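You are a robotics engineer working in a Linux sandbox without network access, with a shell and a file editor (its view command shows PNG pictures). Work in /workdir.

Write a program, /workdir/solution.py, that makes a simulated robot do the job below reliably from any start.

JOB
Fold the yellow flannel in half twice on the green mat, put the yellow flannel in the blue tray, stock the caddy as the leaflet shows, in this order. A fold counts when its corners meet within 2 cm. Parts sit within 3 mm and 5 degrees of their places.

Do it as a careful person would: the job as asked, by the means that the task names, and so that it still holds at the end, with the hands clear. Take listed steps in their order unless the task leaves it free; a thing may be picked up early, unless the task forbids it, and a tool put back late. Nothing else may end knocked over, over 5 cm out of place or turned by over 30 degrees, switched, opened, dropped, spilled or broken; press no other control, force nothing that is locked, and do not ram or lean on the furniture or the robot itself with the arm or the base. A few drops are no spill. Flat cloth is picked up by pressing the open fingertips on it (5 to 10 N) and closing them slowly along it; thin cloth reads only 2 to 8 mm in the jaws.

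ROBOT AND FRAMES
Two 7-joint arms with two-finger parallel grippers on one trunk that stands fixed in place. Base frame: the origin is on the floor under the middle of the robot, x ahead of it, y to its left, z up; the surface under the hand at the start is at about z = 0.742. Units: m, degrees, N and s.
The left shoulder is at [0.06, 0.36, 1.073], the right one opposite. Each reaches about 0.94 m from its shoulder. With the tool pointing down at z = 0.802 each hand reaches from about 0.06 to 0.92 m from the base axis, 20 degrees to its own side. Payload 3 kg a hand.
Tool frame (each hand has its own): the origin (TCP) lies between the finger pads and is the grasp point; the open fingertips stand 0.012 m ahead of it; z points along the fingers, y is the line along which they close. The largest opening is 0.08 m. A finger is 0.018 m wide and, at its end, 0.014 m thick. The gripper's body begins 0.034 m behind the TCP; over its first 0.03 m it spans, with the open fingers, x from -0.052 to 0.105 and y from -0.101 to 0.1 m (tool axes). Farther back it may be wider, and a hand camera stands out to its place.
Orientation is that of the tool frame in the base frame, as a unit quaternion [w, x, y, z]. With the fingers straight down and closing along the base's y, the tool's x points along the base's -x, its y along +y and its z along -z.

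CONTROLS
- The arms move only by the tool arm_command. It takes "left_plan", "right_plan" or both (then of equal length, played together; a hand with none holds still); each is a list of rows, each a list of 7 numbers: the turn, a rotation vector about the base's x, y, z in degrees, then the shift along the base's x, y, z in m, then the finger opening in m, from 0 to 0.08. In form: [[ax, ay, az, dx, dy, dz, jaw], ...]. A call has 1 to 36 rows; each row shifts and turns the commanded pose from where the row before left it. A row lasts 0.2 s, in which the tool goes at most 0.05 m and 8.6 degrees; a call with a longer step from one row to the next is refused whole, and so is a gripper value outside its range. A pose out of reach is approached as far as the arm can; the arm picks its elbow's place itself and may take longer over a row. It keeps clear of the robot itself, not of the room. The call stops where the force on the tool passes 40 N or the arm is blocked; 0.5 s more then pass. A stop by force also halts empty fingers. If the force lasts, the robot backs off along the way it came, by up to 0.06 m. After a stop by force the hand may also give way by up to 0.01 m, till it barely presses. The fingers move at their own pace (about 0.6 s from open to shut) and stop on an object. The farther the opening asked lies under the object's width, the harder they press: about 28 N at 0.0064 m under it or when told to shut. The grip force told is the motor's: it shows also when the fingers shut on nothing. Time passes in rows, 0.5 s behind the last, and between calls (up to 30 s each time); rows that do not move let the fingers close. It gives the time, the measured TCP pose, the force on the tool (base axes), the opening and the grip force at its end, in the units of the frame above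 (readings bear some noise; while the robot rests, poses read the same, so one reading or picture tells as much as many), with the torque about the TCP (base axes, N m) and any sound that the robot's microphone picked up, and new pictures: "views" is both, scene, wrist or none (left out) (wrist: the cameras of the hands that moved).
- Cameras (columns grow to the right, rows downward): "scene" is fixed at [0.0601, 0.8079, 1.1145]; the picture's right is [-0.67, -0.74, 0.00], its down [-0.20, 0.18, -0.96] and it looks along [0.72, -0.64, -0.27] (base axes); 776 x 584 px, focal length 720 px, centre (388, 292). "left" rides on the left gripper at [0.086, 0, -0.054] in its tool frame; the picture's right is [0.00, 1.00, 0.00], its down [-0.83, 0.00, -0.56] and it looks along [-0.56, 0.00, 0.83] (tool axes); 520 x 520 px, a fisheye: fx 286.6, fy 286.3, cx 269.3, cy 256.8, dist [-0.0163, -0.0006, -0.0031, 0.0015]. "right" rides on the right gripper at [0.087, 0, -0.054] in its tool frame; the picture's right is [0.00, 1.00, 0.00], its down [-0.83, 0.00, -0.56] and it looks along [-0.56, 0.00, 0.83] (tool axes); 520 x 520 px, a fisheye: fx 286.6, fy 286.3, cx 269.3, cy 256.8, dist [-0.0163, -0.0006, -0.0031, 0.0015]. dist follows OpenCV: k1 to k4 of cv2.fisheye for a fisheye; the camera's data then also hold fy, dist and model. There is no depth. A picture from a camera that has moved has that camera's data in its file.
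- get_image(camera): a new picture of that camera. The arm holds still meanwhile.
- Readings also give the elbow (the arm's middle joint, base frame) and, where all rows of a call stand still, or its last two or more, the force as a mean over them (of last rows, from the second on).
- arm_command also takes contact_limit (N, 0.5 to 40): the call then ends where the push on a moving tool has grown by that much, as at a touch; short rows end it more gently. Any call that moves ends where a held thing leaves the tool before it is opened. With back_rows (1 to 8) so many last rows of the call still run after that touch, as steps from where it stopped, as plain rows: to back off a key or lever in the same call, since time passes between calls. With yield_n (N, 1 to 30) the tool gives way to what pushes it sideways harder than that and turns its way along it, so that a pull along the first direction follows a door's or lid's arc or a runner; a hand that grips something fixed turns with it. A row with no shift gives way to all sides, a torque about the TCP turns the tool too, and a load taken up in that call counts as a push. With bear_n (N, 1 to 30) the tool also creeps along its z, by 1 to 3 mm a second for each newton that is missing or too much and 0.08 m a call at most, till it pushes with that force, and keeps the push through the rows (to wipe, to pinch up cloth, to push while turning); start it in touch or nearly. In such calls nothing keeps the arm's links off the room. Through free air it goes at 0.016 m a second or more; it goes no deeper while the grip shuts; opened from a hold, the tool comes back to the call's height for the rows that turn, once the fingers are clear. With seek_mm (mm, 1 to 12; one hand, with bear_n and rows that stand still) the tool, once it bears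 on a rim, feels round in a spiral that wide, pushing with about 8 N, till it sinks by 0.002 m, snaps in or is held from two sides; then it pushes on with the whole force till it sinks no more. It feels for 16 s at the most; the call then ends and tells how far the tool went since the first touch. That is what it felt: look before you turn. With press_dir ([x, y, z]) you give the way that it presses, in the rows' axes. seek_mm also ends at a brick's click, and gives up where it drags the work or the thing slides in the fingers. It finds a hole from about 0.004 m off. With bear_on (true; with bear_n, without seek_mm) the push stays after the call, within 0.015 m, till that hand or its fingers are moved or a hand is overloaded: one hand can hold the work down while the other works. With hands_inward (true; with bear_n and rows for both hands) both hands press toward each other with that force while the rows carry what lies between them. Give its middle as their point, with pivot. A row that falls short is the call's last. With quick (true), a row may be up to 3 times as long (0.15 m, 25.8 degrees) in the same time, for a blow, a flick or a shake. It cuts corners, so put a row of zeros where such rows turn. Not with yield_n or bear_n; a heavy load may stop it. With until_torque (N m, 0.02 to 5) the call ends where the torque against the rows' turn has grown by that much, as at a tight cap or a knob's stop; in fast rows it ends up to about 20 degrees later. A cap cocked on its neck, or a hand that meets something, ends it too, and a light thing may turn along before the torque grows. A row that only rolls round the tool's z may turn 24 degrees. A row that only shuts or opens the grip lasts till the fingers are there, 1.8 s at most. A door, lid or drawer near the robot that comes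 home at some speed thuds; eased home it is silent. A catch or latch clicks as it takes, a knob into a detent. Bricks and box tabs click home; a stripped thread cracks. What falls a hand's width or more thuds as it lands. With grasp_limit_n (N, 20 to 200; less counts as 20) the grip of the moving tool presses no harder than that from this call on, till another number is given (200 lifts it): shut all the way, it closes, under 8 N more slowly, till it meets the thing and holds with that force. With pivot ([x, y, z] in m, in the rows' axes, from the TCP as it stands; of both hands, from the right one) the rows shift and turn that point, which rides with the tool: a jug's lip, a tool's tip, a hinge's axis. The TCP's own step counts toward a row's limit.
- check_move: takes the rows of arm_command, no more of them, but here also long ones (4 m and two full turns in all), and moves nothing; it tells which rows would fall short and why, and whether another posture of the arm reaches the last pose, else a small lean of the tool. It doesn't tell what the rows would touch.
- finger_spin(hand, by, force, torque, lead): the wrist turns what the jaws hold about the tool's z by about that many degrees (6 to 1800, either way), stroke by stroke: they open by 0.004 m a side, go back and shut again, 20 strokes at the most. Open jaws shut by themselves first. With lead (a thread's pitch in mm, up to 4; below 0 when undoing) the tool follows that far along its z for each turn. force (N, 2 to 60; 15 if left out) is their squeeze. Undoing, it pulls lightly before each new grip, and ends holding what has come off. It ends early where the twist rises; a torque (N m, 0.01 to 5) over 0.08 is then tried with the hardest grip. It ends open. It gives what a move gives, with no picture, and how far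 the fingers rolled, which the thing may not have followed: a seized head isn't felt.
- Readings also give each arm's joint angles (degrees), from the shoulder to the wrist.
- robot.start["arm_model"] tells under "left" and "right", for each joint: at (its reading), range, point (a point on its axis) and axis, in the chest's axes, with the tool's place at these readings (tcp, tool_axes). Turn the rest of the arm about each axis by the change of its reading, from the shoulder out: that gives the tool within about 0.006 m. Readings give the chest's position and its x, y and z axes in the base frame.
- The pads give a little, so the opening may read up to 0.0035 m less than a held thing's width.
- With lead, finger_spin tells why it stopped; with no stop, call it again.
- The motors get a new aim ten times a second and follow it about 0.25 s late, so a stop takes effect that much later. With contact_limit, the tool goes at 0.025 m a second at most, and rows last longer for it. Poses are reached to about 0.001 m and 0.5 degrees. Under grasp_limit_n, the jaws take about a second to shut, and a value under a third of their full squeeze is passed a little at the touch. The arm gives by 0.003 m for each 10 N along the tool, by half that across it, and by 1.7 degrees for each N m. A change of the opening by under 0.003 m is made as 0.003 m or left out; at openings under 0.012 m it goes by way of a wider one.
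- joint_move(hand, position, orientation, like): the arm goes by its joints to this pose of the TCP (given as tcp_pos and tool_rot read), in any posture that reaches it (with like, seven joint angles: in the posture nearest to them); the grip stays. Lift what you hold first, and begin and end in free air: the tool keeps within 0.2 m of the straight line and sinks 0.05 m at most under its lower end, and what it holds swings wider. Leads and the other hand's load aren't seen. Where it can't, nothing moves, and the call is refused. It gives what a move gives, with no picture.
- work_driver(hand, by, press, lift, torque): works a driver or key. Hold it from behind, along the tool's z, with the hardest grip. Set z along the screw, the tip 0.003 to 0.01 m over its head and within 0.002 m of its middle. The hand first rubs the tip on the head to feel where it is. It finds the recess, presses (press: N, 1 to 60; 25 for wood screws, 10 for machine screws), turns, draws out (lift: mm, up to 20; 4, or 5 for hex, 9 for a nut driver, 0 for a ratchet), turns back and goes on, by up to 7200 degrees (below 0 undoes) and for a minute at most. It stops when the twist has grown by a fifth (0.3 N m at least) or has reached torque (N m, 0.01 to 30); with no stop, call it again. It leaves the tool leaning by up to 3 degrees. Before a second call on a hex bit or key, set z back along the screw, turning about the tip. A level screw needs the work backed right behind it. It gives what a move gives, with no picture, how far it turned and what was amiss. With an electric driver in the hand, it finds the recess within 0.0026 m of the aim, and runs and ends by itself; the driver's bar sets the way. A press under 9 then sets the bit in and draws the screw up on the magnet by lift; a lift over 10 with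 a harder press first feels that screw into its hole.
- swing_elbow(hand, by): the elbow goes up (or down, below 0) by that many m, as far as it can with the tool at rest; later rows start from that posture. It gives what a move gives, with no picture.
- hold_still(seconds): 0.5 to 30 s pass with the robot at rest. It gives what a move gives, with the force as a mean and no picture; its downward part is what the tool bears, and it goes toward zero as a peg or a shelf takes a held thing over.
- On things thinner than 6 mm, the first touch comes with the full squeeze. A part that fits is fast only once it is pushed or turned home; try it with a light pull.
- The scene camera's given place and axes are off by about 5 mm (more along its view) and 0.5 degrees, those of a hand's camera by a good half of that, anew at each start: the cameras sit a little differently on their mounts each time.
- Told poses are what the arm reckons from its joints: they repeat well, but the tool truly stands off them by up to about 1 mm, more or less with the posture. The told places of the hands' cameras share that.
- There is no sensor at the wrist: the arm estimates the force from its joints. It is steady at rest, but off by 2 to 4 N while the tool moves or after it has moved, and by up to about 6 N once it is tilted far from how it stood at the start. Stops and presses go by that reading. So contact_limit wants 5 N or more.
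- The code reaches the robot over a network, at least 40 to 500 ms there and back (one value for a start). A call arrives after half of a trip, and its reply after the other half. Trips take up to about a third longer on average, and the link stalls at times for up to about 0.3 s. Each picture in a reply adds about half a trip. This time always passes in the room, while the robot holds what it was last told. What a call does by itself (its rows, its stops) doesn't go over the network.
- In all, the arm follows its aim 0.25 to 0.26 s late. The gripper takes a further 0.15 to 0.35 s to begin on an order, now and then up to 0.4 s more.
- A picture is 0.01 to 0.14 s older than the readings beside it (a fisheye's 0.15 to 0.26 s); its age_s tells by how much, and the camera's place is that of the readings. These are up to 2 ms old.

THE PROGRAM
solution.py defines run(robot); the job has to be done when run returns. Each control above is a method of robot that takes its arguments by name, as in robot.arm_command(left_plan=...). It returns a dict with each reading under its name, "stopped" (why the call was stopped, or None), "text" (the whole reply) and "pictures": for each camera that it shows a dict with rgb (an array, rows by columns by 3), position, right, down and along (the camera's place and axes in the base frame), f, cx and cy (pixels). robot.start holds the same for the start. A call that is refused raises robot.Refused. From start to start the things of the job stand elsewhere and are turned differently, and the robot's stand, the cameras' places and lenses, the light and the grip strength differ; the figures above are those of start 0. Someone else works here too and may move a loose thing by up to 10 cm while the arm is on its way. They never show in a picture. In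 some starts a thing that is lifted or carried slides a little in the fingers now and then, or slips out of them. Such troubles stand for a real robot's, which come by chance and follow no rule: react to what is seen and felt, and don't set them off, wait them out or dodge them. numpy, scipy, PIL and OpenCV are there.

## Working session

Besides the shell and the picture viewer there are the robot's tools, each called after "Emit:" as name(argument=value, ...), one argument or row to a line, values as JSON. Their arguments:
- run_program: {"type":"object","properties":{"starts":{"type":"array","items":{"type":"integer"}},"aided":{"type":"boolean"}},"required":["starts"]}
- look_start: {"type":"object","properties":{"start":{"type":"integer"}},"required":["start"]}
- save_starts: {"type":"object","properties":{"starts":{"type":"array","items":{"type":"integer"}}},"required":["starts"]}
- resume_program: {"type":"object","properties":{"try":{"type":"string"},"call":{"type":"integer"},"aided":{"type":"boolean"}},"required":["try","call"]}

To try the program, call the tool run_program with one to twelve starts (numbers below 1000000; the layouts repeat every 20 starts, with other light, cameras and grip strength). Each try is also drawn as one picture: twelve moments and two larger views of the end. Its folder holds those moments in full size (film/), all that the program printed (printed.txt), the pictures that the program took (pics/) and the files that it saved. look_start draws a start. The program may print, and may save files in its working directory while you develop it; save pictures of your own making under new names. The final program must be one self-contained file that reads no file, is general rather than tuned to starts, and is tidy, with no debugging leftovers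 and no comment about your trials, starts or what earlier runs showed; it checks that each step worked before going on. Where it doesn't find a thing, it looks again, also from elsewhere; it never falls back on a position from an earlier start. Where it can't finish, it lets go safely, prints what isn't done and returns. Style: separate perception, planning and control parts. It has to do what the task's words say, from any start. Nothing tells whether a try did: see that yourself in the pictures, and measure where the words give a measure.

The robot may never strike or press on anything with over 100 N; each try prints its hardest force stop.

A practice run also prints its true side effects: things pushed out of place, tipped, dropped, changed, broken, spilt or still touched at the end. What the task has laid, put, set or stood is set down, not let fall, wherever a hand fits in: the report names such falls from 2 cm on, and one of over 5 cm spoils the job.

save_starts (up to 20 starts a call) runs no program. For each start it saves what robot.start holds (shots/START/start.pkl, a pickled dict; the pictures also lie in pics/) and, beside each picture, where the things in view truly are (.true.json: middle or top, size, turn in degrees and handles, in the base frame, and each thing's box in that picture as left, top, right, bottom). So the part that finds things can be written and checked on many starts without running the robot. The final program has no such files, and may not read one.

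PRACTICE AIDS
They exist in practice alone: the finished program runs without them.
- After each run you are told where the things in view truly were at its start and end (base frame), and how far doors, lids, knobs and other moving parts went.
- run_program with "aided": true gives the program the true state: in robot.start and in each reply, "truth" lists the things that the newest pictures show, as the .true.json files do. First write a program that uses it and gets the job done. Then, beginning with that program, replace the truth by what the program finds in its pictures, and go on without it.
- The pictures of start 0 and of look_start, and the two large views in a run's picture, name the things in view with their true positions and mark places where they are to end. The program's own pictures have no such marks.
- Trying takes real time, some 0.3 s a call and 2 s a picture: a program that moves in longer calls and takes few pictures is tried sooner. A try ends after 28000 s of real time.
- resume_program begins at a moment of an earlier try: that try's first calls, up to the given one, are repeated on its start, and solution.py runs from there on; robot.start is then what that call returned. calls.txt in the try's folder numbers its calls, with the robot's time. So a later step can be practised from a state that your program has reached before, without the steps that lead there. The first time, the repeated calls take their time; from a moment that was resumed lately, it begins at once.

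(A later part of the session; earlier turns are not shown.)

```bash
cd /workdir; cat src/c_parts.py
```

```text
# ======================================================================================
# Perception: the caddy and its parts, by fitting their shapes to the pictures
# ======================================================================================

class Convex:
    """A convex solid: its corners, the planes of its faces, and samples of its edges.
    A sample is four vectors: its place, the edge's direction and the normals of the two faces."""

    def __init__(self, corners):
        self.corners = np.asarray(corners, float)
        hull = spatial.ConvexHull(self.corners)
        self.planes = np.unique(hull.equations.round(6), axis=0)
        normals, edges = hull.equations[:, :3], []
        for face, (triangle, neighbours) in enumerate(zip(hull.simplices, hull.neighbors)):
            for k, other in enumerate(neighbours):
                if other > face and normals[face] @ normals[other] < 0.9999:
                    edges += edge_samples(*self.corners[np.delete(triangle, k)], normals[face], normals[other])
        self.edges = np.array(edges)

    def hides(self, eye, points):
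        """Whether the solid stands between the eye and points."""
        depth = points @ self.planes[:, :3].T + self.planes[:, 3] + 0.0002
        rate = (eye - points) @ self.planes[:, :3].T
        crossing = -depth / np.where(np.abs(rate) < 1e-9, 1e-9, rate)
        return np.where(rate < 0, crossing, 0).max(1) < np.where(rate < 0, 1, crossing).min(1)

    def outside_by(self, points):
        return (points @ self.planes[:, :3].T + self.planes[:, 3]).max(-1)


def edge_samples(start, end, normal, other_normal):
    count = int(np.ceil(np.linalg.norm(end - start) / 0.003))
    return [[start + (k + 0.5) / count * (end - start), unit(end - start), normal, other_normal] for k in range(count)]


def ring(radius, sides=32):
    return radius * np.array([heading(360 * k / sides) for k in range(sides)])


def oblong(length, width, rounding=0.0):
    corners = np.array([[1, 1], [-1, 1], [-1, -1], [1, -1]]) * [length / 2 - rounding, width / 2 - rounding]
    return np.unique([corner + rounding * heading(90 * k + turn) for k, corner in enumerate(corners)
                      for turn in (0, 30, 60, 90)], axis=0) if rounding else corners


def prism(outline, bottom, top):
    return Convex([at(point, z) for point in outline for z in (bottom, top)])


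def turned(*profile):
    """The solid turned from a profile of (radius, height)."""
    sides = max(12, int(1500 * profile[0][0]))
    return Convex([at(point, z) for radius, z in profile for point in ring(radius, sides)])


def cuboid(low, high):
    return Convex(list(itertools.product(*zip(low, high))))


@dataclass(frozen=True, eq=False)
class Shape:
    """A thing's solids, standing on its origin. The first is its main one."""
    name: str
    solids: list
    colour: str = ""
    place: tuple = ()       # in the caddy, as the leaflet shows it
    holes: tuple = ()       # outlines in its top

    @cached_property
    def size(self):
        return np.ptp(self.solids[0].corners, axis=0)

    @property
    def is_round(self):
        return len(self.solids[0].corners) > 8

    @cached_property
    def edges(self):
        rims = [sample for hole in self.holes for start, end in zip(hole, np.roll(hole, -1, 0))
                for sample in edge_samples(at(start, self.size[2]), at(end, self.size[2]), UP, at(left_of(unit(end - start)), 0))]
        return np.concatenate([solid.edges for solid in self.solids] + [np.reshape(rims, (-1, 4, 3))])

    @cached_property
    def points(self):
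        """Points all over the edges, about 8 mm apart, and the corners of all but the round solids."""
        places = np.concatenate([solid.edges[:, 0] for solid in self.solids])
        thinned = places[np.unique(np.round(places / 0.008), axis=0, return_index=True)[1]]
        return np.concatenate([thinned] + [solid.corners for solid in self.solids if len(solid.corners) < 20])


def bob(name, colour, radius, felt, height, place):
    return Shape(name, [turned((radius, 0), (radius, felt)), turned((0.003, felt), (0.003, height))], colour, place)


def bar(colour, place):
    return Shape(colour + " bar", [prism(oblong(0.036, 0.022), 0, 0.055)], colour, place)


BOTTLE = Shape("bottle", [turned((0.018, 0), (0.018, 0.0615), (0.011, 0.073)), turned((0.012, 0.073), (0.012, 0.086))],
               "label", (-0.0698, 0.022))
LEAFLET_STEPS = ((bob("grey bob", "grey", 0.015, 0.044, 0.066, (0.0698, 0.022)),
                  bob("orange bob", "orange", 0.022, 0.04, 0.062, (0.0, 0.022)), BOTTLE),
                 (bar("red", (0.066, -0.036)), bar("white", (0.0, -0.036)), bar("blue", (-0.066, -0.036))))
PARTS = LEAFLET_STEPS[0] + LEAFLET_STEPS[1]
PLAY, HOLE_FLOOR = 0.0006, 0.012
CADDY = Shape("caddy", [prism(oblong(0.2, 0.12, 0.008), 0, 0.032)], "wood", holes=tuple(
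    part.place + (ring(part.size[0] / 2 + PLAY) if part.is_round else oblong(*(part.size[:2] + 2 * PLAY))) for part in PARTS))


@dataclass(frozen=True, eq=False)
class Body:
    """A shape at a place; the columns of axes are its own axes."""
    shape: Shape
    pos: np.ndarray
    axes: np.ndarray

    @staticmethod
    def standing(shape, pos, yaw=0.0):
        return Body(shape, np.asarray(pos, float), Rotation.from_euler("z", yaw, degrees=True).as_matrix())

    def world(self, points):
        return self.pos + np.asarray(points, float) @ self.axes.T

    def local(self, points):
        return (np.asarray(points, float) - self.pos) @ self.axes

    @property
    def middle(self):
        return self.world(self.shape.size[2] / 2 * UP)

    @property
    def yaw(self):
        return angle_of(self.axes[:, 0])

    @property
    def tilt(self):
        return float(np.degrees(np.arccos(np.clip(self.axes[2, 2], -1, 1))))

    @property
    def corners(self):
        return self.world(np.concatenate([solid.corners for solid in self.shape.solids]))

    @cached_property
    def points(self):
        return self.world(self.shape.points)

    def gap_to(self, other):
        """About how far the bodies are apart, if that is under 3 cm; below 0 if they meet."""
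        gaps = [0.03]
        for one, two in ((self, other), (other, self)):
            near = two.points[np.all((two.points > one.points.min(0) - 0.03) & (two.points < one.points.max(0) + 0.03), axis=1)]
            gaps += [one.outside_by(near).min()] if len(near) else []
        return min(gaps)

    def moved(self, turn, shift, about=None):
        """The body turned by a rotation vector about a point (its middle), then shifted."""
        matrix, about = Rotation.from_rotvec(turn, degrees=True).as_matrix(), self.middle if about is None else about
        return Body(self.shape, about + matrix @ (self.pos - about) + shift, matrix @ self.axes)

    def hides(self, eye, points):
        return np.any([solid.hides(self.local(eye), self.local(points)) for solid in self.shape.solids], axis=0)

    def outside_by(self, points):
        return np.min([solid.outside_by(self.local(points)) for solid in self.shape.solids], axis=0)

    def edges_seen(self, view, others):
        """The samples of outlines and sharp edges that a view shows, as places and directions in the body's own axes."""
        places, directions, first, second = np.moveaxis(self.shape.edges, 1, 0)
        sight = self.local(view.position) - places
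        faces = np.array([(first * sight).sum(1) > 0, (second * sight).sum(1) > 0])
        seen = faces.any(0) & (~faces.all(0) | ((first * second).sum(1) < 0.5))
        seen[seen] = view.shows(view.project(self.world(places[seen])))
        for other in [self, *others]:
            seen[seen] = ~other.hides(view.position, self.world(places[seen]))
        return places[seen], directions[seen]


PALM = Shape("palm, with its box, its camera and the flange", [
    Convex([(x * thick, way * y, z) for x in (-1, 1) for way in (-1, 1)
            for thick, y, z in ((0.02, 0.101, -0.034), (0.021, 0.101, -0.1), (0.031, 0.04, -0.05), (0.031, 0.04, -0.11))]),
    cuboid((-0.053, -0.018, -0.085), (0, 0.018, -0.043)), cuboid((0.075, -0.018, -0.09), (0.113, 0.018, -0.044)),
    cuboid((0, -0.018, -0.11), (0.09, 0.018, -0.062)), turned((0.046, -0.2), (0.046, -0.098))])


@lru_cache(maxsize=200)
def fingers_at(jaw, margin=0.0):
    """The two fingers in the tool frame."""
    profile = [(-margin, TIP_AHEAD + margin), (0.0145 + margin, TIP_AHEAD + margin), (0.0145 + margin, -0.008),
               (0.028 + margin, -0.024), (0.028 + margin, -0.04), (-margin, -0.04)]
    return Shape("fingers", [Convex([(x * (FINGER_HALF_WIDTH + margin), way * (jaw / 2 + y), z) for x in (-1, 1) for y, z in profile])
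                             for way in (-1, 1)])


def find_edges(view, body, others, reach):
    """Where the picture has edges near the body's: its samples, their normals in the picture,
    the pixels found up to reach away along these, and how sharp the edge is there."""
    places, directions = body.edges_seen(view, others)
    pixels = view.project(body.world(places))
    along = view.project(body.world(places + 0.0005 * directions)) - pixels
    along /= np.linalg.norm(along, axis=1, keepdims=True) + 1e-9
    normals, steps = along[:, ::-1] * [-1, 1], np.arange(-reach - 0.5, reach + 0.6, 0.5)
    probes = (pixels[:, None, None] + steps[:, None, None] * normals[:, None, None]
              + np.array([-1.5, 0, 1.5])[:, None] * along[:, None, None])
    change = np.linalg.norm(np.einsum("nsack,nk->nsc", view.slopes(probes), normals), axis=-1) / 3
    best = 1 + np.argmax((change * np.exp(-0.5 * (steps / reach) ** 2))[:, 1:-1], axis=1)
    before, peak, after = (change[np.arange(len(best)), best + k] for k in (-1, 0, 1))
    offsets = steps[best] + 0.5 * np.clip((after - before) / np.maximum(2 * (2 * peak - before - after), 1e-6), -1, 1)
    return places, normals, pixels + offsets[:, None] * normals, peak


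def fit(body, views, freedom, others=(), reaches=(6, 4, 3, 2)):
    """The body moved until its edges lie on those of the pictures, and the share of them that do.
    Each row of freedom is a way for it to move, a turn and a shift of about the size to be expected."""
    freedom, values = np.asarray(freedom, float), np.zeros(len(freedom))
    grains = [max(1.0, 0.0006 * view.focal[0] / np.linalg.norm(body.middle - view.position)) for view in views]

    def moved(values):
        return body.moved(*np.split(values @ freedom, 2))

    def gaps(values):
        guess = moved(values)
        return np.concatenate([((view.project(guess.world(places)) - pixels) * normals).sum(1) / grain
                               for view, grain, (places, normals, pixels, _) in zip(views, grains, found)])

    for reach in reaches:
        found = [find_edges(view, moved(values), others, round(reach * grain)) for view, grain in zip(views, grains)]
        sharp = np.clip(np.concatenate([edges[3] for edges in found]) / SHARP_EDGE, 0, 1)
        if len(sharp) < 15:
            return body, 0.0
        for _ in range(4):
            off = gaps(values)
            slopes = np.column_stack([(gaps(values + 0.01 * step) - off) / 0.01 for step in np.eye(len(values))])
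            weights = sharp / (1 + (off / (0.25 * reach)) ** 2) * min(1, 80 / len(sharp))
            values = values - np.linalg.solve(slopes.T @ (weights[:, None] * slopes) + np.eye(len(values)),
                                              slopes.T @ (weights * off) + values)
    return moved(values), np.sum((np.abs(gaps(values)) < 1.0) & (sharp > 0.4)) / max(len(sharp), 50)


def leeway(turns, shifts, axes=np.eye(3)):
    """A freedom for fit: turns about three axes and shifts along them."""
    return np.block([[np.diag(turns) @ axes.T, np.zeros((3, 3))], [np.zeros((3, 3)), np.diag(shifts) @ axes.T]])


def likeness(plan, colour):
    """How much each cell of a plan looks like a thing of this colour, from 0 to 1."""
    if colour in COLOURS:
        return plan.colour(colour).astype(np.float32)
    light, red, blue = plan.ratios
    plain = (np.abs(red) < 0.13) & (np.abs(blue) < 0.2) & plan.seen
    if not plain.any():
        return plain.astype(np.float32)
    usual = np.percentile(light[plain], 25)
    bench = (plain & (light < 1.4 * usual)).astype(np.float32)
    bright = light / ((cv2.GaussianBlur(light * bench, (0, 0), 15) + 0.01 * usual) / (cv2.GaussianBlur(bench, (0, 0), 15) + 0.01))
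    if colour == "grey":
        return plain * np.clip((bright - 1.05) / 0.3, 0, 1) * ~grown(bright > 2.2, 1)
    return np.maximum(plain * np.clip((bright - 1.4) / 0.6, 0, 1), (colour == "label") * (red < -0.5) * (blue < -0.2))


def silhouette(plan, view, z, bodies):
    """The cells of a plan at the height z that bodies stand in front of."""
    mask = np.zeros(plan.seen.shape, np.uint8)
    for body in bodies:
        for solid in body.shape.solids:
            rays = body.world(solid.corners) - view.position
            places = view.position[:2] + rays[:, :2] * (z - view.position[2]) / np.minimum(rays[:, 2:], -1e-3)
            cv2.fillConvexPoly(mask, cv2.convexHull(np.round((places - plan.low) / plan.step)[:, ::-1].astype(np.int32)), 1)
    return mask > 0


def ways_to_rest(shape, place, floor, lying):
    """The shape on a floor, standing or lying, turned every way, with its middle over a place."""
    tips = [] if not lying else [[90, 0, 0]] if shape.is_round else [[90, 0, 0], [0, 90, 0]]
    for tip in tips or [[0, 0, 0]]:
        body = Body.standing(shape, at(place, 0)).moved(tip, 0)
        body = body.moved([0, 0, 0], (floor - body.corners[:, 2].min()) * UP)
        step = np.degrees(0.005 / np.linalg.norm(body.corners[:, :2] - place, axis=1).max())
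        period = 180 if not shape.is_round else 360 if lying or shape.holes else step
        yield from (body.moved([0, 0, yaw], 0) for yaw in np.arange(0, period, step))


def best_shift(body, views, others, spread):
    """The body shifted level to where the pictures have the most edges along its own, and a score for it."""
    shifts = np.moveaxis(np.mgrid[-spread:spread:0.002, -spread:spread:0.002], 0, -1).reshape(-1, 2)
    total, count = np.zeros(len(shifts)), 10
    for view in views:
        places, directions = body.edges_seen(view, others)
        points = body.world(places)
        pixels = view.project(points)
        along, *rates = (1000 * (view.project(points + 0.001 * way) - pixels) for way in (directions @ body.axes.T, *np.eye(3)[:2]))
        facing = np.round(np.degrees(np.arctan2(along[:, 0], -along[:, 1])) / 22.5).astype(int) % 8
        total += view.edge_maps[(facing, *view.cells(pixels + np.tensordot(shifts, rates, 1)))].sum(1)
        count += len(points)
    return body.moved([0, 0, 0], at(shifts[np.argmax(total)], 0)), total.max() / count


class Bench:
    """What stands on the bench: the caddy and its parts, where they were last seen."""

    def __init__(self, mat):
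        self.mat, self.bodies, self.leaflet = mat, {}, None
        self.low, self.high = mat.middle + (-0.23, -0.21), mat.middle + (0.235, 0.66)

    def others(self, shape):
        return [body for body in self.bodies.values() if body.shape is not shape]

    def floor(self, place, shape=None):
        """The height of what a thing would rest on here."""
        caddy = self.bodies.get(CADDY)
        if shape is not CADDY and caddy is not None and caddy.outside_by(at(place, caddy.middle[2])) < 0:
            return caddy.pos[2] + CADDY.size[2]
        return MAT_Z if self.mat.outside_by(place) < 0 else BENCH_Z

    def leeway(self, body):
        """How a thing may sit off from where it is thought to rest; on the mat's edge it may lean."""
        if body.shape is CADDY:
            return leeway((0.7, 0.7, 5), (0.01, 0.01, 0.001))
        lean = 3 if abs(self.mat.outside_by(body.middle[:2])) < 0.025 else 0
        return leeway((lean, lean, 0 if body.shape.is_round and body.tilt < 45 else 10), (0.01, 0.01, 0.0004))

    def search(self, shape, views):
        """The thing wherever the views show it, standing or lying, or None."""
        rating, body = self._search(shape, views, False)
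        if rating < 0.75 and shape is not CADDY:
            rating, body = max((rating, body), self._search(shape, views, True), key=lambda found: found[0])
        note("search", shape.name, rating, *((body.middle, body.yaw, body.tilt) if body else ()))
        return body if rating > 0.55 else None

    def _search(self, shape, views, lying):
        others, scale = self.others(shape), shape.size[1]
        z = BENCH_Z + 0.9 * shape.size[1 if lying else 2]
        plans = [Plan(view, self.low - 0.04, self.high + 0.04, z, 0.002) for view in views]
        free = [plan.seen & ~grown(silhouette(plan, view, z, others), 1) for plan, view in zip(plans, views)]
        alike = [likeness(plan, shape.colour) * mask for plan, mask in zip(plans, free)]
        mean = (np.sum(alike, axis=0) / np.maximum(np.sum(free, axis=0), 1)).astype(np.float32)
        blobs = cv2.GaussianBlur(mean, (0, 0), 150 * scale) - cv2.GaussianBlur(mean, (0, 0), 450 * scale)
        peaks = np.argwhere((blobs == ndimage.maximum_filter(blobs, int(500 * scale))) & (blobs > 0.06))
        places = [plans[0].places(cell) for cell in sorted(peaks, key=lambda cell: -blobs[tuple(cell)])]
        tries = [best_shift(body, views, others, max(0.022, 0.3 * scale)) for place in list(filter(self.has, places))[:8]
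                 for body in ways_to_rest(shape, place, self.floor(place, shape), lying)]
        found = [(0.0, None)]
        for body, _ in sorted(tries, key=lambda tried: -tried[1])[:6]:
            body, share = fit(body, views, self.leeway(body), others)
            shown = [like[silhouette(plan, view, z, [body]) & mask] for plan, view, like, mask in zip(plans, views, alike, free)]
            found.append((self.has(body.middle[:2]) * share * min(1, np.concatenate(shown + [[0]]).mean() / 0.2), body))
        return max(found, key=lambda rated: rated[0])

    def has(self, place):
        return bool(np.all(place > self.low) and np.all(place < self.high) and self.leaflet_gap(at(place, BENCH_Z)) > 0.005)

    def note_leaflet(self, views):
        """Trace the foot of the leaflet, the large white patch at the back of the bench."""
        plans = [Plan(view, self.low + (0.3, 0), self.high + (0.15, 0), BENCH_Z, 0.002) for view in views]
        white = largest(opened(np.any([likeness(plan, "white") > 0.9 for plan in plans], axis=0), 1))
        front = np.where(white.any(0), np.argmax(white, axis=0), 10 * len(white))
        front = ndimage.minimum_filter1d(ndimage.median_filter(front, 45), 21)
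        self.leaflet = plans[0].places(np.column_stack([front, np.arange(len(front))]))

    def leaflet_gap(self, points):
        """How far points stay before the leaflet, which leans back."""
        x, y, z = np.atleast_2d(points).T
        return (np.interp(y, self.leaflet[:, 1], self.leaflet[:, 0]) + 0.35 * (z - BENCH_Z) - x).min()

    def survey(self, views, shapes):
        """Find these things anew; returns those that do not show."""
        if self.leaflet is None:
            self.note_leaflet(views)
        for shape in shapes:
            self.bodies.pop(shape, None)
        for shape in sorted(shapes, key=lambda shape: ("wood", "red", "blue", "orange", "label", "white", "grey").index(shape.colour)):
            body = self.search(shape, views)
            if body is not None:
                self.bodies[shape] = body
        return [shape for shape in shapes if shape not in self.bodies]
```

```bash
cd /workdir; cat src/d_ctl.py src/f_caddy.py src/z_run.py; cat harness.py; cat solution.py
```

```text
# ======================================================================================
# Control: moving the hands
# ======================================================================================

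class Arms:
    """Straight moves of one or both hands, their grips and their cameras."""

    ROWS, MOST_TURN = 36, 8.0

    def __init__(self, robot):
        self.robot = robot
        self.reading = robot.start
        self.jaw = {hand: 0.0 if self.reading[hand + "_gripper_force"] > 8 else JAW_MAX for hand in HANDS}
        self.mounts = {hand: np.zeros(6) for hand in HANDS}

    def pose(self, hand):
        pos = np.array(self.reading[hand + "_tcp_pos"], float)
        w, x, y, z = self.reading[hand + "_tool_rot"]
        roll = self.reading[hand + "_joint angles"][6] * (1 if hand == "left" else -1)
        return Pose.from_rotation(pos, Rotation.from_quat([x, y, z, w]), bearing(hand, pos) + roll)

    def width(self, hand):
        return float(self.reading[hand + "_gripper_width"])

    def force(self, hand):
        return np.array(self.reading.get(hand + "_mean force", self.reading[hand + "_ft_force"]), float)

    def torque(self, hand):
        return np.array(self.reading[hand + "_torque"], float)

    def look(self, hand):
        """A picture from a hand's camera, taken once the arm has settled."""
        self.wait(0.5)
        view = View(self.robot.get_image(camera=hand)["pictures"][hand]).remounted(self.mounts[hand])
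        pose = self.pose(hand)
        for finger in fingers_at(round(self.width(hand), 3), 0.0015).solids:
            view.cover(pose.pos + finger.corners @ pose.axes.T)
        return view

    def wait(self, seconds):
        self.reading = self.robot.hold_still(seconds=seconds)

    def play(self, rows, **options):
        """Send rows (hand -> list); returns why the call was stopped, or None."""
        plans = {hand + "_plan": [[float(v) for v in row] for row in plan] for hand, plan in rows.items()}
        self.reading = self.robot.arm_command(**plans, **options)
        self.jaw.update({hand: float(plan[-1][6]) for hand, plan in rows.items()})
        return self.reading["stopped"]

    def row(self, hand, start, goal):
        return [*(goal.rotation * start.rotation.inv()).as_rotvec(degrees=True), *(goal.pos - start.pos), self.jaw[hand]]

    def rows_along(self, paths, speed):
        """Rows that take the hands through their waypoints in step, at this speed in m/s."""
        now = {hand: self.pose(hand) for hand in paths}
        rows = {hand: [] for hand in paths}
        for goals in zip(*paths.values()):
            legs = {hand: (now[hand], goal) for hand, goal in zip(paths, goals)}
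            count = max(max(np.linalg.norm(b.pos - a.pos) / (0.2 * speed),
                            np.hypot(b.yaw - a.yaw, 1.2 * np.linalg.norm(b.lean - a.lean)) / self.MOST_TURN)
                        for a, b in legs.values())
            count = max(1, int(np.ceil(count)))
            for hand, (a, b) in legs.items():
                poses = [a.blend(b, k / count) for k in range(count + 1)]
                rows[hand] += [self.row(hand, p, q) for p, q in zip(poses, poses[1:])]
                now[hand] = b
        return rows

    def head_for(self, speed=0.22, **paths):
        """Move hands (left=, right=: a pose or a list of as many); returns why they did not arrive, or None."""
        paths = {hand: path if isinstance(path, list) else [path] for hand, path in paths.items()}
        rows = self.rows_along(paths, speed)
        for first in range(0, len(next(iter(rows.values()))), self.ROWS):
            stopped = self.play({hand: plan[first:first + self.ROWS] for hand, plan in rows.items()})
            if stopped:
                return stopped
        for hand, path in paths.items():
            if np.linalg.norm(self.pose(hand).pos - path[-1].pos) > 0.012:
                return f"the {hand} hand fell short of {np.round(path[-1].pos, 3)}"
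        return None

    def move(self, speed=0.22, **paths):
        """As head_for, where the hands have to arrive."""
        hindrance = self.head_for(speed, **paths)
        if hindrance:
            raise Trouble(hindrance)

    def possible(self, **paths):
        """Whether the arms can follow these paths (as for move) without falling short."""
        plans = {}
        for hand, path in paths.items():
            poses = [self.pose(hand)] + (path if isinstance(path, list) else [path])
            steps = [a.blend(b, share) for a, b in zip(poses, poses[1:]) for share in (0, 0.5)] + poses[-1:]
            plans[hand + "_plan"] = [[float(v) for v in self.row(hand, p, q)] for p, q in zip(steps, steps[1:])]
        verdict = self.robot.check_move(**plans)["text"]
        note("check", verdict[:150]) if "fall short" in verdict else None
        return "fall short" not in verdict

    def first_possible(self, choices):
        """The first of some sets of paths (hand -> path) that the arms can follow."""
        for paths in choices:
            if self.possible(**paths):
                return paths
        raise Trouble("the arms find no way")

    def press(self, hands, force, rows):
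        """Bear down with the hands where they are."""
        self.play({hand: [[0] * 6 + [self.jaw[hand]]] * rows for hand in hands}, bear_n=force, press_dir=DOWN)

    def grip(self, **jaws):
        """Open or shut hands (left=, right=: the opening) where they are."""
        self.play({hand: [[0] * 6 + [jaw]] for hand, jaw in jaws.items()})


# ======================================================================================
# Planning: moving the caddy's parts
# ======================================================================================

ROLL_MIDDLE, ROLL_RANGE = {"left": -45.0, "right": 45.0}, 150.0     # the wrist's turn from the shoulder's bearing
GRIP_HEIGHT = {"bottle": 0.056, "orange bob": 0.037, "grey bob": 0.04, "bar": 0.048}
TILTS = sorted(range(-65, 66, 5), key=abs)
OPEN_BY, RELEASE_BY = 0.014, 0.008      # how much wider than a part the fingers stand before and after holding it


def seated(part, caddy):
    """The part in its place in the caddy."""
    return Body(part, caddy.world(at(part.place, HOLE_FLOOR)), caddy.axes)


def twins(body):
    """The poses that look the same as this one, being turned about its own axis."""
    return [body.moved(turn * body.axes[:, 2], 0) for turn in range(0, 360, 10 if body.shape.is_round else 180)]


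def tool_pose(hand, pos, axes):
    return Pose.from_rotation(pos, Rotation.from_matrix(axes), bearing(hand, pos) + ROLL_MIDDLE[hand])


def room_for(bench, hand, pose, jaw, obstacles, touched=None):
    """How far the hand and the wrist behind it stay from the bench, the leaflet and these bodies, up to 3 cm.
    The fingers may come close to the touched shape."""
    palm, fingers = Body(PALM, pose.pos, pose.axes), Body(fingers_at(round(jaw, 3)), pose.pos, pose.axes)
    wrist = wrist_centre(hand, pose)
    arm = unit(SHOULDER[hand] - wrist)
    balls = wrist + np.array([[0, 0], [0, 0.06], [0, -0.06], [0.06, 0.05], [0.06, -0.05], [0.13, 0]]) @ [
        arm, unit(np.cross(arm, pose.axes[:, 2]))]
    gaps = [palm.points[:, 2].min() - MAT_Z, balls[:, 2].min() - 0.055 - MAT_Z,
            bench.leaflet_gap(palm.points), bench.leaflet_gap(fingers.points)]
    for other in obstacles:
        gaps += [palm.gap_to(other), spatial.distance.cdist(balls, other.points).min() - 0.055]
        gaps += [fingers.gap_to(other)] if other.shape is not touched else []
    return min(gaps)


def awkwardness(bench, hand, pose, jaw, obstacles, touched=None):
    """A cost for working in this pose; infinite where the arm does not reach it or has no room."""
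    reach, roll = stretch(hand, pose), pose.yaw - bearing(hand, pose.pos)
    if reach > FULL_STRETCH - 0.003 or abs(roll - ROLL_MIDDLE[hand]) > ROLL_RANGE or np.linalg.norm(pose.lean) > 66:
        return np.inf
    room = room_for(bench, hand, pose, jaw, obstacles, touched)
    if room < 0.003:
        return np.inf
    return np.linalg.norm(pose.lean) / 60 + abs(roll) / 400 + 60 * max(0.014 - room, 0) + 40 * max(reach - 0.69, 0)


@dataclass(frozen=True, eq=False)
class Grip:
    """A hand on a body, and the body's width between the fingers."""
    hand: str
    pose: Pose
    body: Body
    width: float

    def taking_to(self, goal):
        """The same grip when the body stands as goal does."""
        turn = goal.axes @ self.body.axes.T
        return replace(self, pose=tool_pose(self.hand, goal.pos + turn @ (self.pose.pos - self.body.pos), turn @ self.pose.axes), body=goal)

    def with_hand_at(self, pose):
        """The same grip when the hand has moved."""
        turn = pose.axes @ self.pose.axes.T
        return replace(self, pose=pose, body=Body(self.body.shape, pose.pos + turn @ (self.body.pos - self.pose.pos), turn @ self.body.axes))

    def cost(self, bench, open_by, obstacles, touched=None):
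        return awkwardness(bench, self.hand, self.pose, self.width + open_by, obstacles, touched)


def grips_on(hand, body, tilt):
    """The grips near a part's top whose fingers close level, tipped about that line by tilt from the part's axis."""
    height, lowest = GRIP_HEIGHT.get(body.shape.name, GRIP_HEIGHT["bar"]), body.corners[:, 2].min() + 0.018
    ends = [body] if body.shape.is_round or body.tilt < 45 else [body, body.moved(180 * body.axes[:, 0], 0)]
    for end, turn in itertools.product(ends, range(0, 360, 10 if body.shape.is_round else 90)):
        pos, axes = end.world(height * UP), end.axes @ Pose(UP, turn, tilt * heading(turn)).axes
        if abs(axes[2, 1]) < 0.13 and axes[2, 2] < -0.4:
            yield Grip(hand, tool_pose(hand, at(pos, max(pos[2], lowest)), axes), end, body.shape.size[0 if turn % 180 == 90 else 1])


def transfers(bench, body, goals, hands=HANDS, touched=None):
    """Ways to take a part to one of the goals, as the grips that pick it up and set it down; the easiest first."""
    others, found = bench.others(body.shape), []
    for hand, tilt in itertools.product(hands, TILTS):
        if found and body.tilt < 45 and abs(tilt) / 30 > min(way[0] for way in found) + 0.3:
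            continue
        picks = sorted(((grip.cost(bench, OPEN_BY, others), grip) for grip in grips_on(hand, body, tilt)), key=lambda pick: pick[0])
        for cost, pick in picks[:1] if body.shape.is_round and body.tilt < 45 else picks:
            if cost < np.inf:
                places = [pick.taking_to(goal) for goal in goals]
                found.append(min(((cost + place.cost(bench, RELEASE_BY, others, touched), pick, place) for place in places),
                                 key=lambda way: way[0]))
    return [way for way in sorted(found, key=lambda way: way[0]) if way[0] < np.inf]


def easiest_seating(bench, part, caddy, obstacles):
    """The cost of the easiest grip with which a part can be put in the caddy, and that grip."""
    best = (np.inf, None)
    for tilt, hand in itertools.product(TILTS, HANDS):
        if abs(tilt) / 60 < best[0]:
            best = min([best] + [(grip.cost(bench, RELEASE_BY, obstacles, CADDY), grip) for grip in grips_on(hand, seated(part, caddy), tilt)],
                       key=lambda rated: rated[0])
    return best


def caddy_grips(hand, caddy):
    """Grips on the wood between the large hole and its neighbours, with a fingertip in each."""
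    webs = (((0.0, -0.0115), 0.0257, 0), ((-0.0371, 0.022), 0.0328, 90), ((0.0387, 0.022), 0.0363, 90))
    for (place, width, across), flip, tilt in itertools.product(webs, (0, 180), range(-45, 46, 5)):
        own = Pose(at(place, CADDY.size[2] + 0.001), across + flip, tilt * heading(across + flip))
        yield Grip(hand, tool_pose(hand, caddy.world(own.pos), caddy.axes @ own.axes), caddy, width)

def locate_mat(arms):
    """Find the mat and, by looking at it from several sides, how the hands' cameras sit."""
    arms.move(left=Pose(np.array([0.48, 0.36, 1.03])), right=Pose(np.array([0.62, -0.08, 1.06])))
    views = {"right": [arms.look("right")], "left": []}
    mat = find_mat(views["right"][0])
    x, y = mat.middle
    for hand, place, yaw in (("right", (x - 0.05, y - 0.06, 0.92), 80), ("right", (x - 0.14, y - 0.12, 0.86), 0),
                             ("left", (0.62, y + 0.08, 1.05), 0), ("left", (x - 0.05, y + 0.10, 0.92), -90),
                             ("left", (x - 0.14, y + 0.12, 0.88), 0)):
        aside = {"right": Pose(np.array([0.55, y - 0.32, 0.98]))} if hand == "left" else {}
        arms.move(**{hand: reaching(hand, place, yaw)}, **aside)
        views[hand].append(arms.look(hand))
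    arms.mounts, mat = calibrate(views, mat)
    return mat, find_tray(views["right"][0])


def run(robot):
    arms = Arms(robot)
    mat, tray = locate_mat(arms)
    note("mat", mat.middle, mat.yaw, tray.middle, tray.size)
    Folder(arms, mat).fold_and_stow()
"""Development wrapper: logs every call and keeps the flannel's views."""
import glob, time, builtins, traceback, numpy as np, cv2, types, sys, pickle, json
from PIL import Image
def log(*a):
    with open('log.txt','a') as f: builtins.print(*[np.round(x,4).tolist() if isinstance(x,(np.ndarray,float)) else x for x in a],file=f)
def build():
    return ''.join(open(f).read() for f in sorted(glob.glob('/workdir/src/*.py')))
def load():
    m=types.ModuleType('sol'); sys.modules['sol']=m; m.note=log
    src=build(); open('sol_used.py','w').write(src) if 'runs' in __import__('os').getcwd() else None
    import linecache; linecache.cache['sol.py']=(len(src),None,src.splitlines(True),'sol.py')
    exec(compile(src,'sol.py','exec'),m.__dict__); return m
def thing(o,name):
    for t in o.get('truth') or []:
        if t['name']==name: return t
class Proxy:
    def __init__(s,r): s._r=r; s.start=r.start; s.Refused=r.Refused; s.n=0; s.last=r.start; s.read=r.start; s.pic=None
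    def __getattr__(s,name):
        def f(**kw):
            t=time.time(); s.n+=1
            fr=[x.name for x in traceback.extract_stack() if x.filename=='sol.py' and x.name not in('play','run','<lambda>')]
            try: o=getattr(s._r,name)(**kw)
            except Exception as e: log(f'[{s.n}] {name} REFUSED',e,kw); raise
            s.last=o
            if 'left_tcp_pos' in o: s.read=o
            ex={k:v for k,v in kw.items() if not k.endswith('_plan')}
            for c,p in o.get('pictures',{}).items():
                Image.fromarray(p['rgb']).save(f'c{s.n:03d}_{c}.png')
                json.dump({**{k:(v.tolist() if hasattr(v,'tolist') else v) for k,v in p.items() if k!='rgb'},'truth':o.get('truth'),'pose':{k:v for k,v in getattr(s,'read',{}).items() if k.startswith(c+'_')}},open(f'c{s.n:03d}_{c}.json','w'))
            fl=thing(o,'yellow flannel') if name=='get_image' else None
            log(f"[{s.n}] {'>'.join(fr[-3:])} t={o.get('clock','')} r={time.time()-t:.0f}",ex or '',('STOP '+o['stopped'][:90]) if o.get('stopped') else '',
                *[f"{h[0]}:{o[h+'_tcp_pos']} F{o[h+'_ft_force']} w{o[h+'_gripper_width']} g{o[h+'_gripper_force']}" for h in('left','right') if h+'_plan' in kw and h+'_tcp_pos' in o],
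                *( [fl['own_corners'],fl['lies_open']] if fl else []),*[v for k,v in o.items() if 'sound' in k or 'heard' in k])
            return o
        return f
def draw(m,f,truth,label):
    i=np.clip(f.plan.image,0,255).astype(np.uint8).copy(); P=lambda p: tuple(int(round(v)) for v in ((np.array(p[:2])-f.plan.low)/f.plan.step)[::-1])
    for p in f.outline[::3]: cv2.circle(i,P(p),0,(0,0,255),-1)
    for c in f.corners(): cv2.circle(i,P(c.tip),5,(255,255,255) if c.square else (0,0,0),1)
    i=i[::-1,::-1].copy(); H,W=i.shape[:2]
    if truth:
        for k,c in enumerate(truth['own_corners']):
            q=P(c); q=(W-1-q[0],H-1-q[1]); cv2.circle(i,q,3,(255,0,255),-1); cv2.putText(i,f'{k}z{int((c[2]-0.742)*1000)}',q,0,0.6,(255,255,255),1)
    return i[90:-70,90:-130]
def setup(robot):
    m=load(); p=Proxy(robot); init=m.Flannel.__init__
    def wrapped(self,*a,**k):
        init(self,*a,**k); Image.fromarray(draw(m,self,thing(p.last,'yellow flannel'),'')).save(f'top{p.n:03d}.png')
    m.Flannel.__init__=wrapped
    return m,p
def run(robot,f=None):
    m,p=setup(robot)
    try: (f or (lambda m,p:m.run(p)))(m,p)
    except Exception as e:
        log(traceback.format_exc()); print('EXC',repr(e)[:200],'at call',p.n)
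def variant(n):
    import os
    for k in range(n):
        try: os.mkdir(f'/workdir/v/lock{k}'); log('variant',k,time.strftime('%X')); return k
        except FileExistsError: pass
    return 0

def resumed(m,p,run):
    """Arms and Folder as they were in an earlier try, with its calibration."""
    import os
    from cam import loadpic
    A=m.Arms(p); cache=f'/workdir/runs/{run}/cal.pkl'
    if not os.path.exists(cache):
        views={h:[m.View(loadpic(f)) for f in sorted(glob.glob(f'/workdir/runs/{run}/c0*_{h}.png'))[:3]] for h in m.HANDS}
        mounts,mat=m.calibrate(views,m.find_mat(views['right'][0])); pickle.dump((mounts,mat.middle,mat.yaw),open(cache,'wb'))
    A.mounts,c,yaw=pickle.load(open(cache,'rb'))
    return A,m.Folder(A,m.Rectangle(c,m.MAT_SIZE,yaw))
import sys; sys.path.insert(0,'/workdir')
import harness, numpy as np
from harness import log
def tr(p,names=('polish','bob','bar')):
    for t in p.last.get('truth') or []:
        if any(n in t['name'] for n in names): log('  T',t['name'],t['centre'],t['yaw'],t['tilt'],t['foot_top_z'])
def f(m,p):
    A=m.Arms(p); mat,_=m.locate_mat(A); B=m.Bench(mat); V=[]
    for pl in ((0.60,mat.middle[1]+0.40,1.06),(0.68,mat.middle[1]+0.30,1.0)):
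        A.move(left=m.reaching('left',pl)); V.append(A.look('left'))
    log('missing',B.survey(V,(m.CADDY,)+m.PARTS))
    c=B.bodies[m.CADDY]; obs=list(B.bodies.values()); others=B.others(m.CADDY)
    G=sorted([(g.cost(B,0.007,obs,m.CADDY),k,g) for k,g in enumerate(m.caddy_grips('left',c))]); log([(round(x[0],2),x[1]) for x in G[:5]])
    _,k,g=G[0]; up=lambda q,z=0.93: q.raised(z-q.pos[2])
    A.jaw['left']=g.width+0.007
    A.move(left=[up(A.pose('left')),up(g.pose),g.pose.raised(0.04)]); v=A.look('left')
    c,q=m.fit(c,[v],B.leeway(c),others); log(q,c.pos,c.yaw); g=g.taking_to(c)
    A.move(left=g.pose.raised(0.016),speed=0.05); A.play({'left':[[0,0,0,0,0,-0.004,A.jaw['left']]]*4},contact_limit=8); A.grip(left=0); A.look('left')
    A.move(left=A.pose('left').raised(0.005),speed=0.03); A.wait(0.6); log('F',A.force('left'),A.torque('left')); A.look('left'); tr(p,('caddy',))
    best=None
    for d in (0.09,0.075,0.06,0.04):
      for a in range(90,271,15):
        for t in (-35,0,35):
          path=[c.moved([0,0,t*s],m.at(s*d*m.heading(a),0.005)) for s in (0.33,0.66,1)]
          if min(b.gap_to(o) for b in path for o in others)>0.008 and min(B.leaflet_gap(b.points) for b in path)>0.005:
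            g2=g.taking_to(path[-1]); cost=g2.cost(B,0.007,others)-0.01*abs(t)
            if cost<9 and (best is None or cost<best[0]): best=(cost,d,a,t,g2)
      if best: break
    log('best',best[:4]); A.move(left=best[4].pose,speed=0.05); A.look('left'); tr(p,('caddy',))
    A.play({'left':[[0,0,0,0,0,-0.003,0]]*3},contact_limit=7); A.grip(left=g.width+0.007); A.move(left=A.pose('left').raised(0.08),speed=0.1); A.look('left'); tr(p,('caddy',)); log(best[4].body.pos,best[4].body.yaw)
def run(robot): harness.run(robot,f)
```

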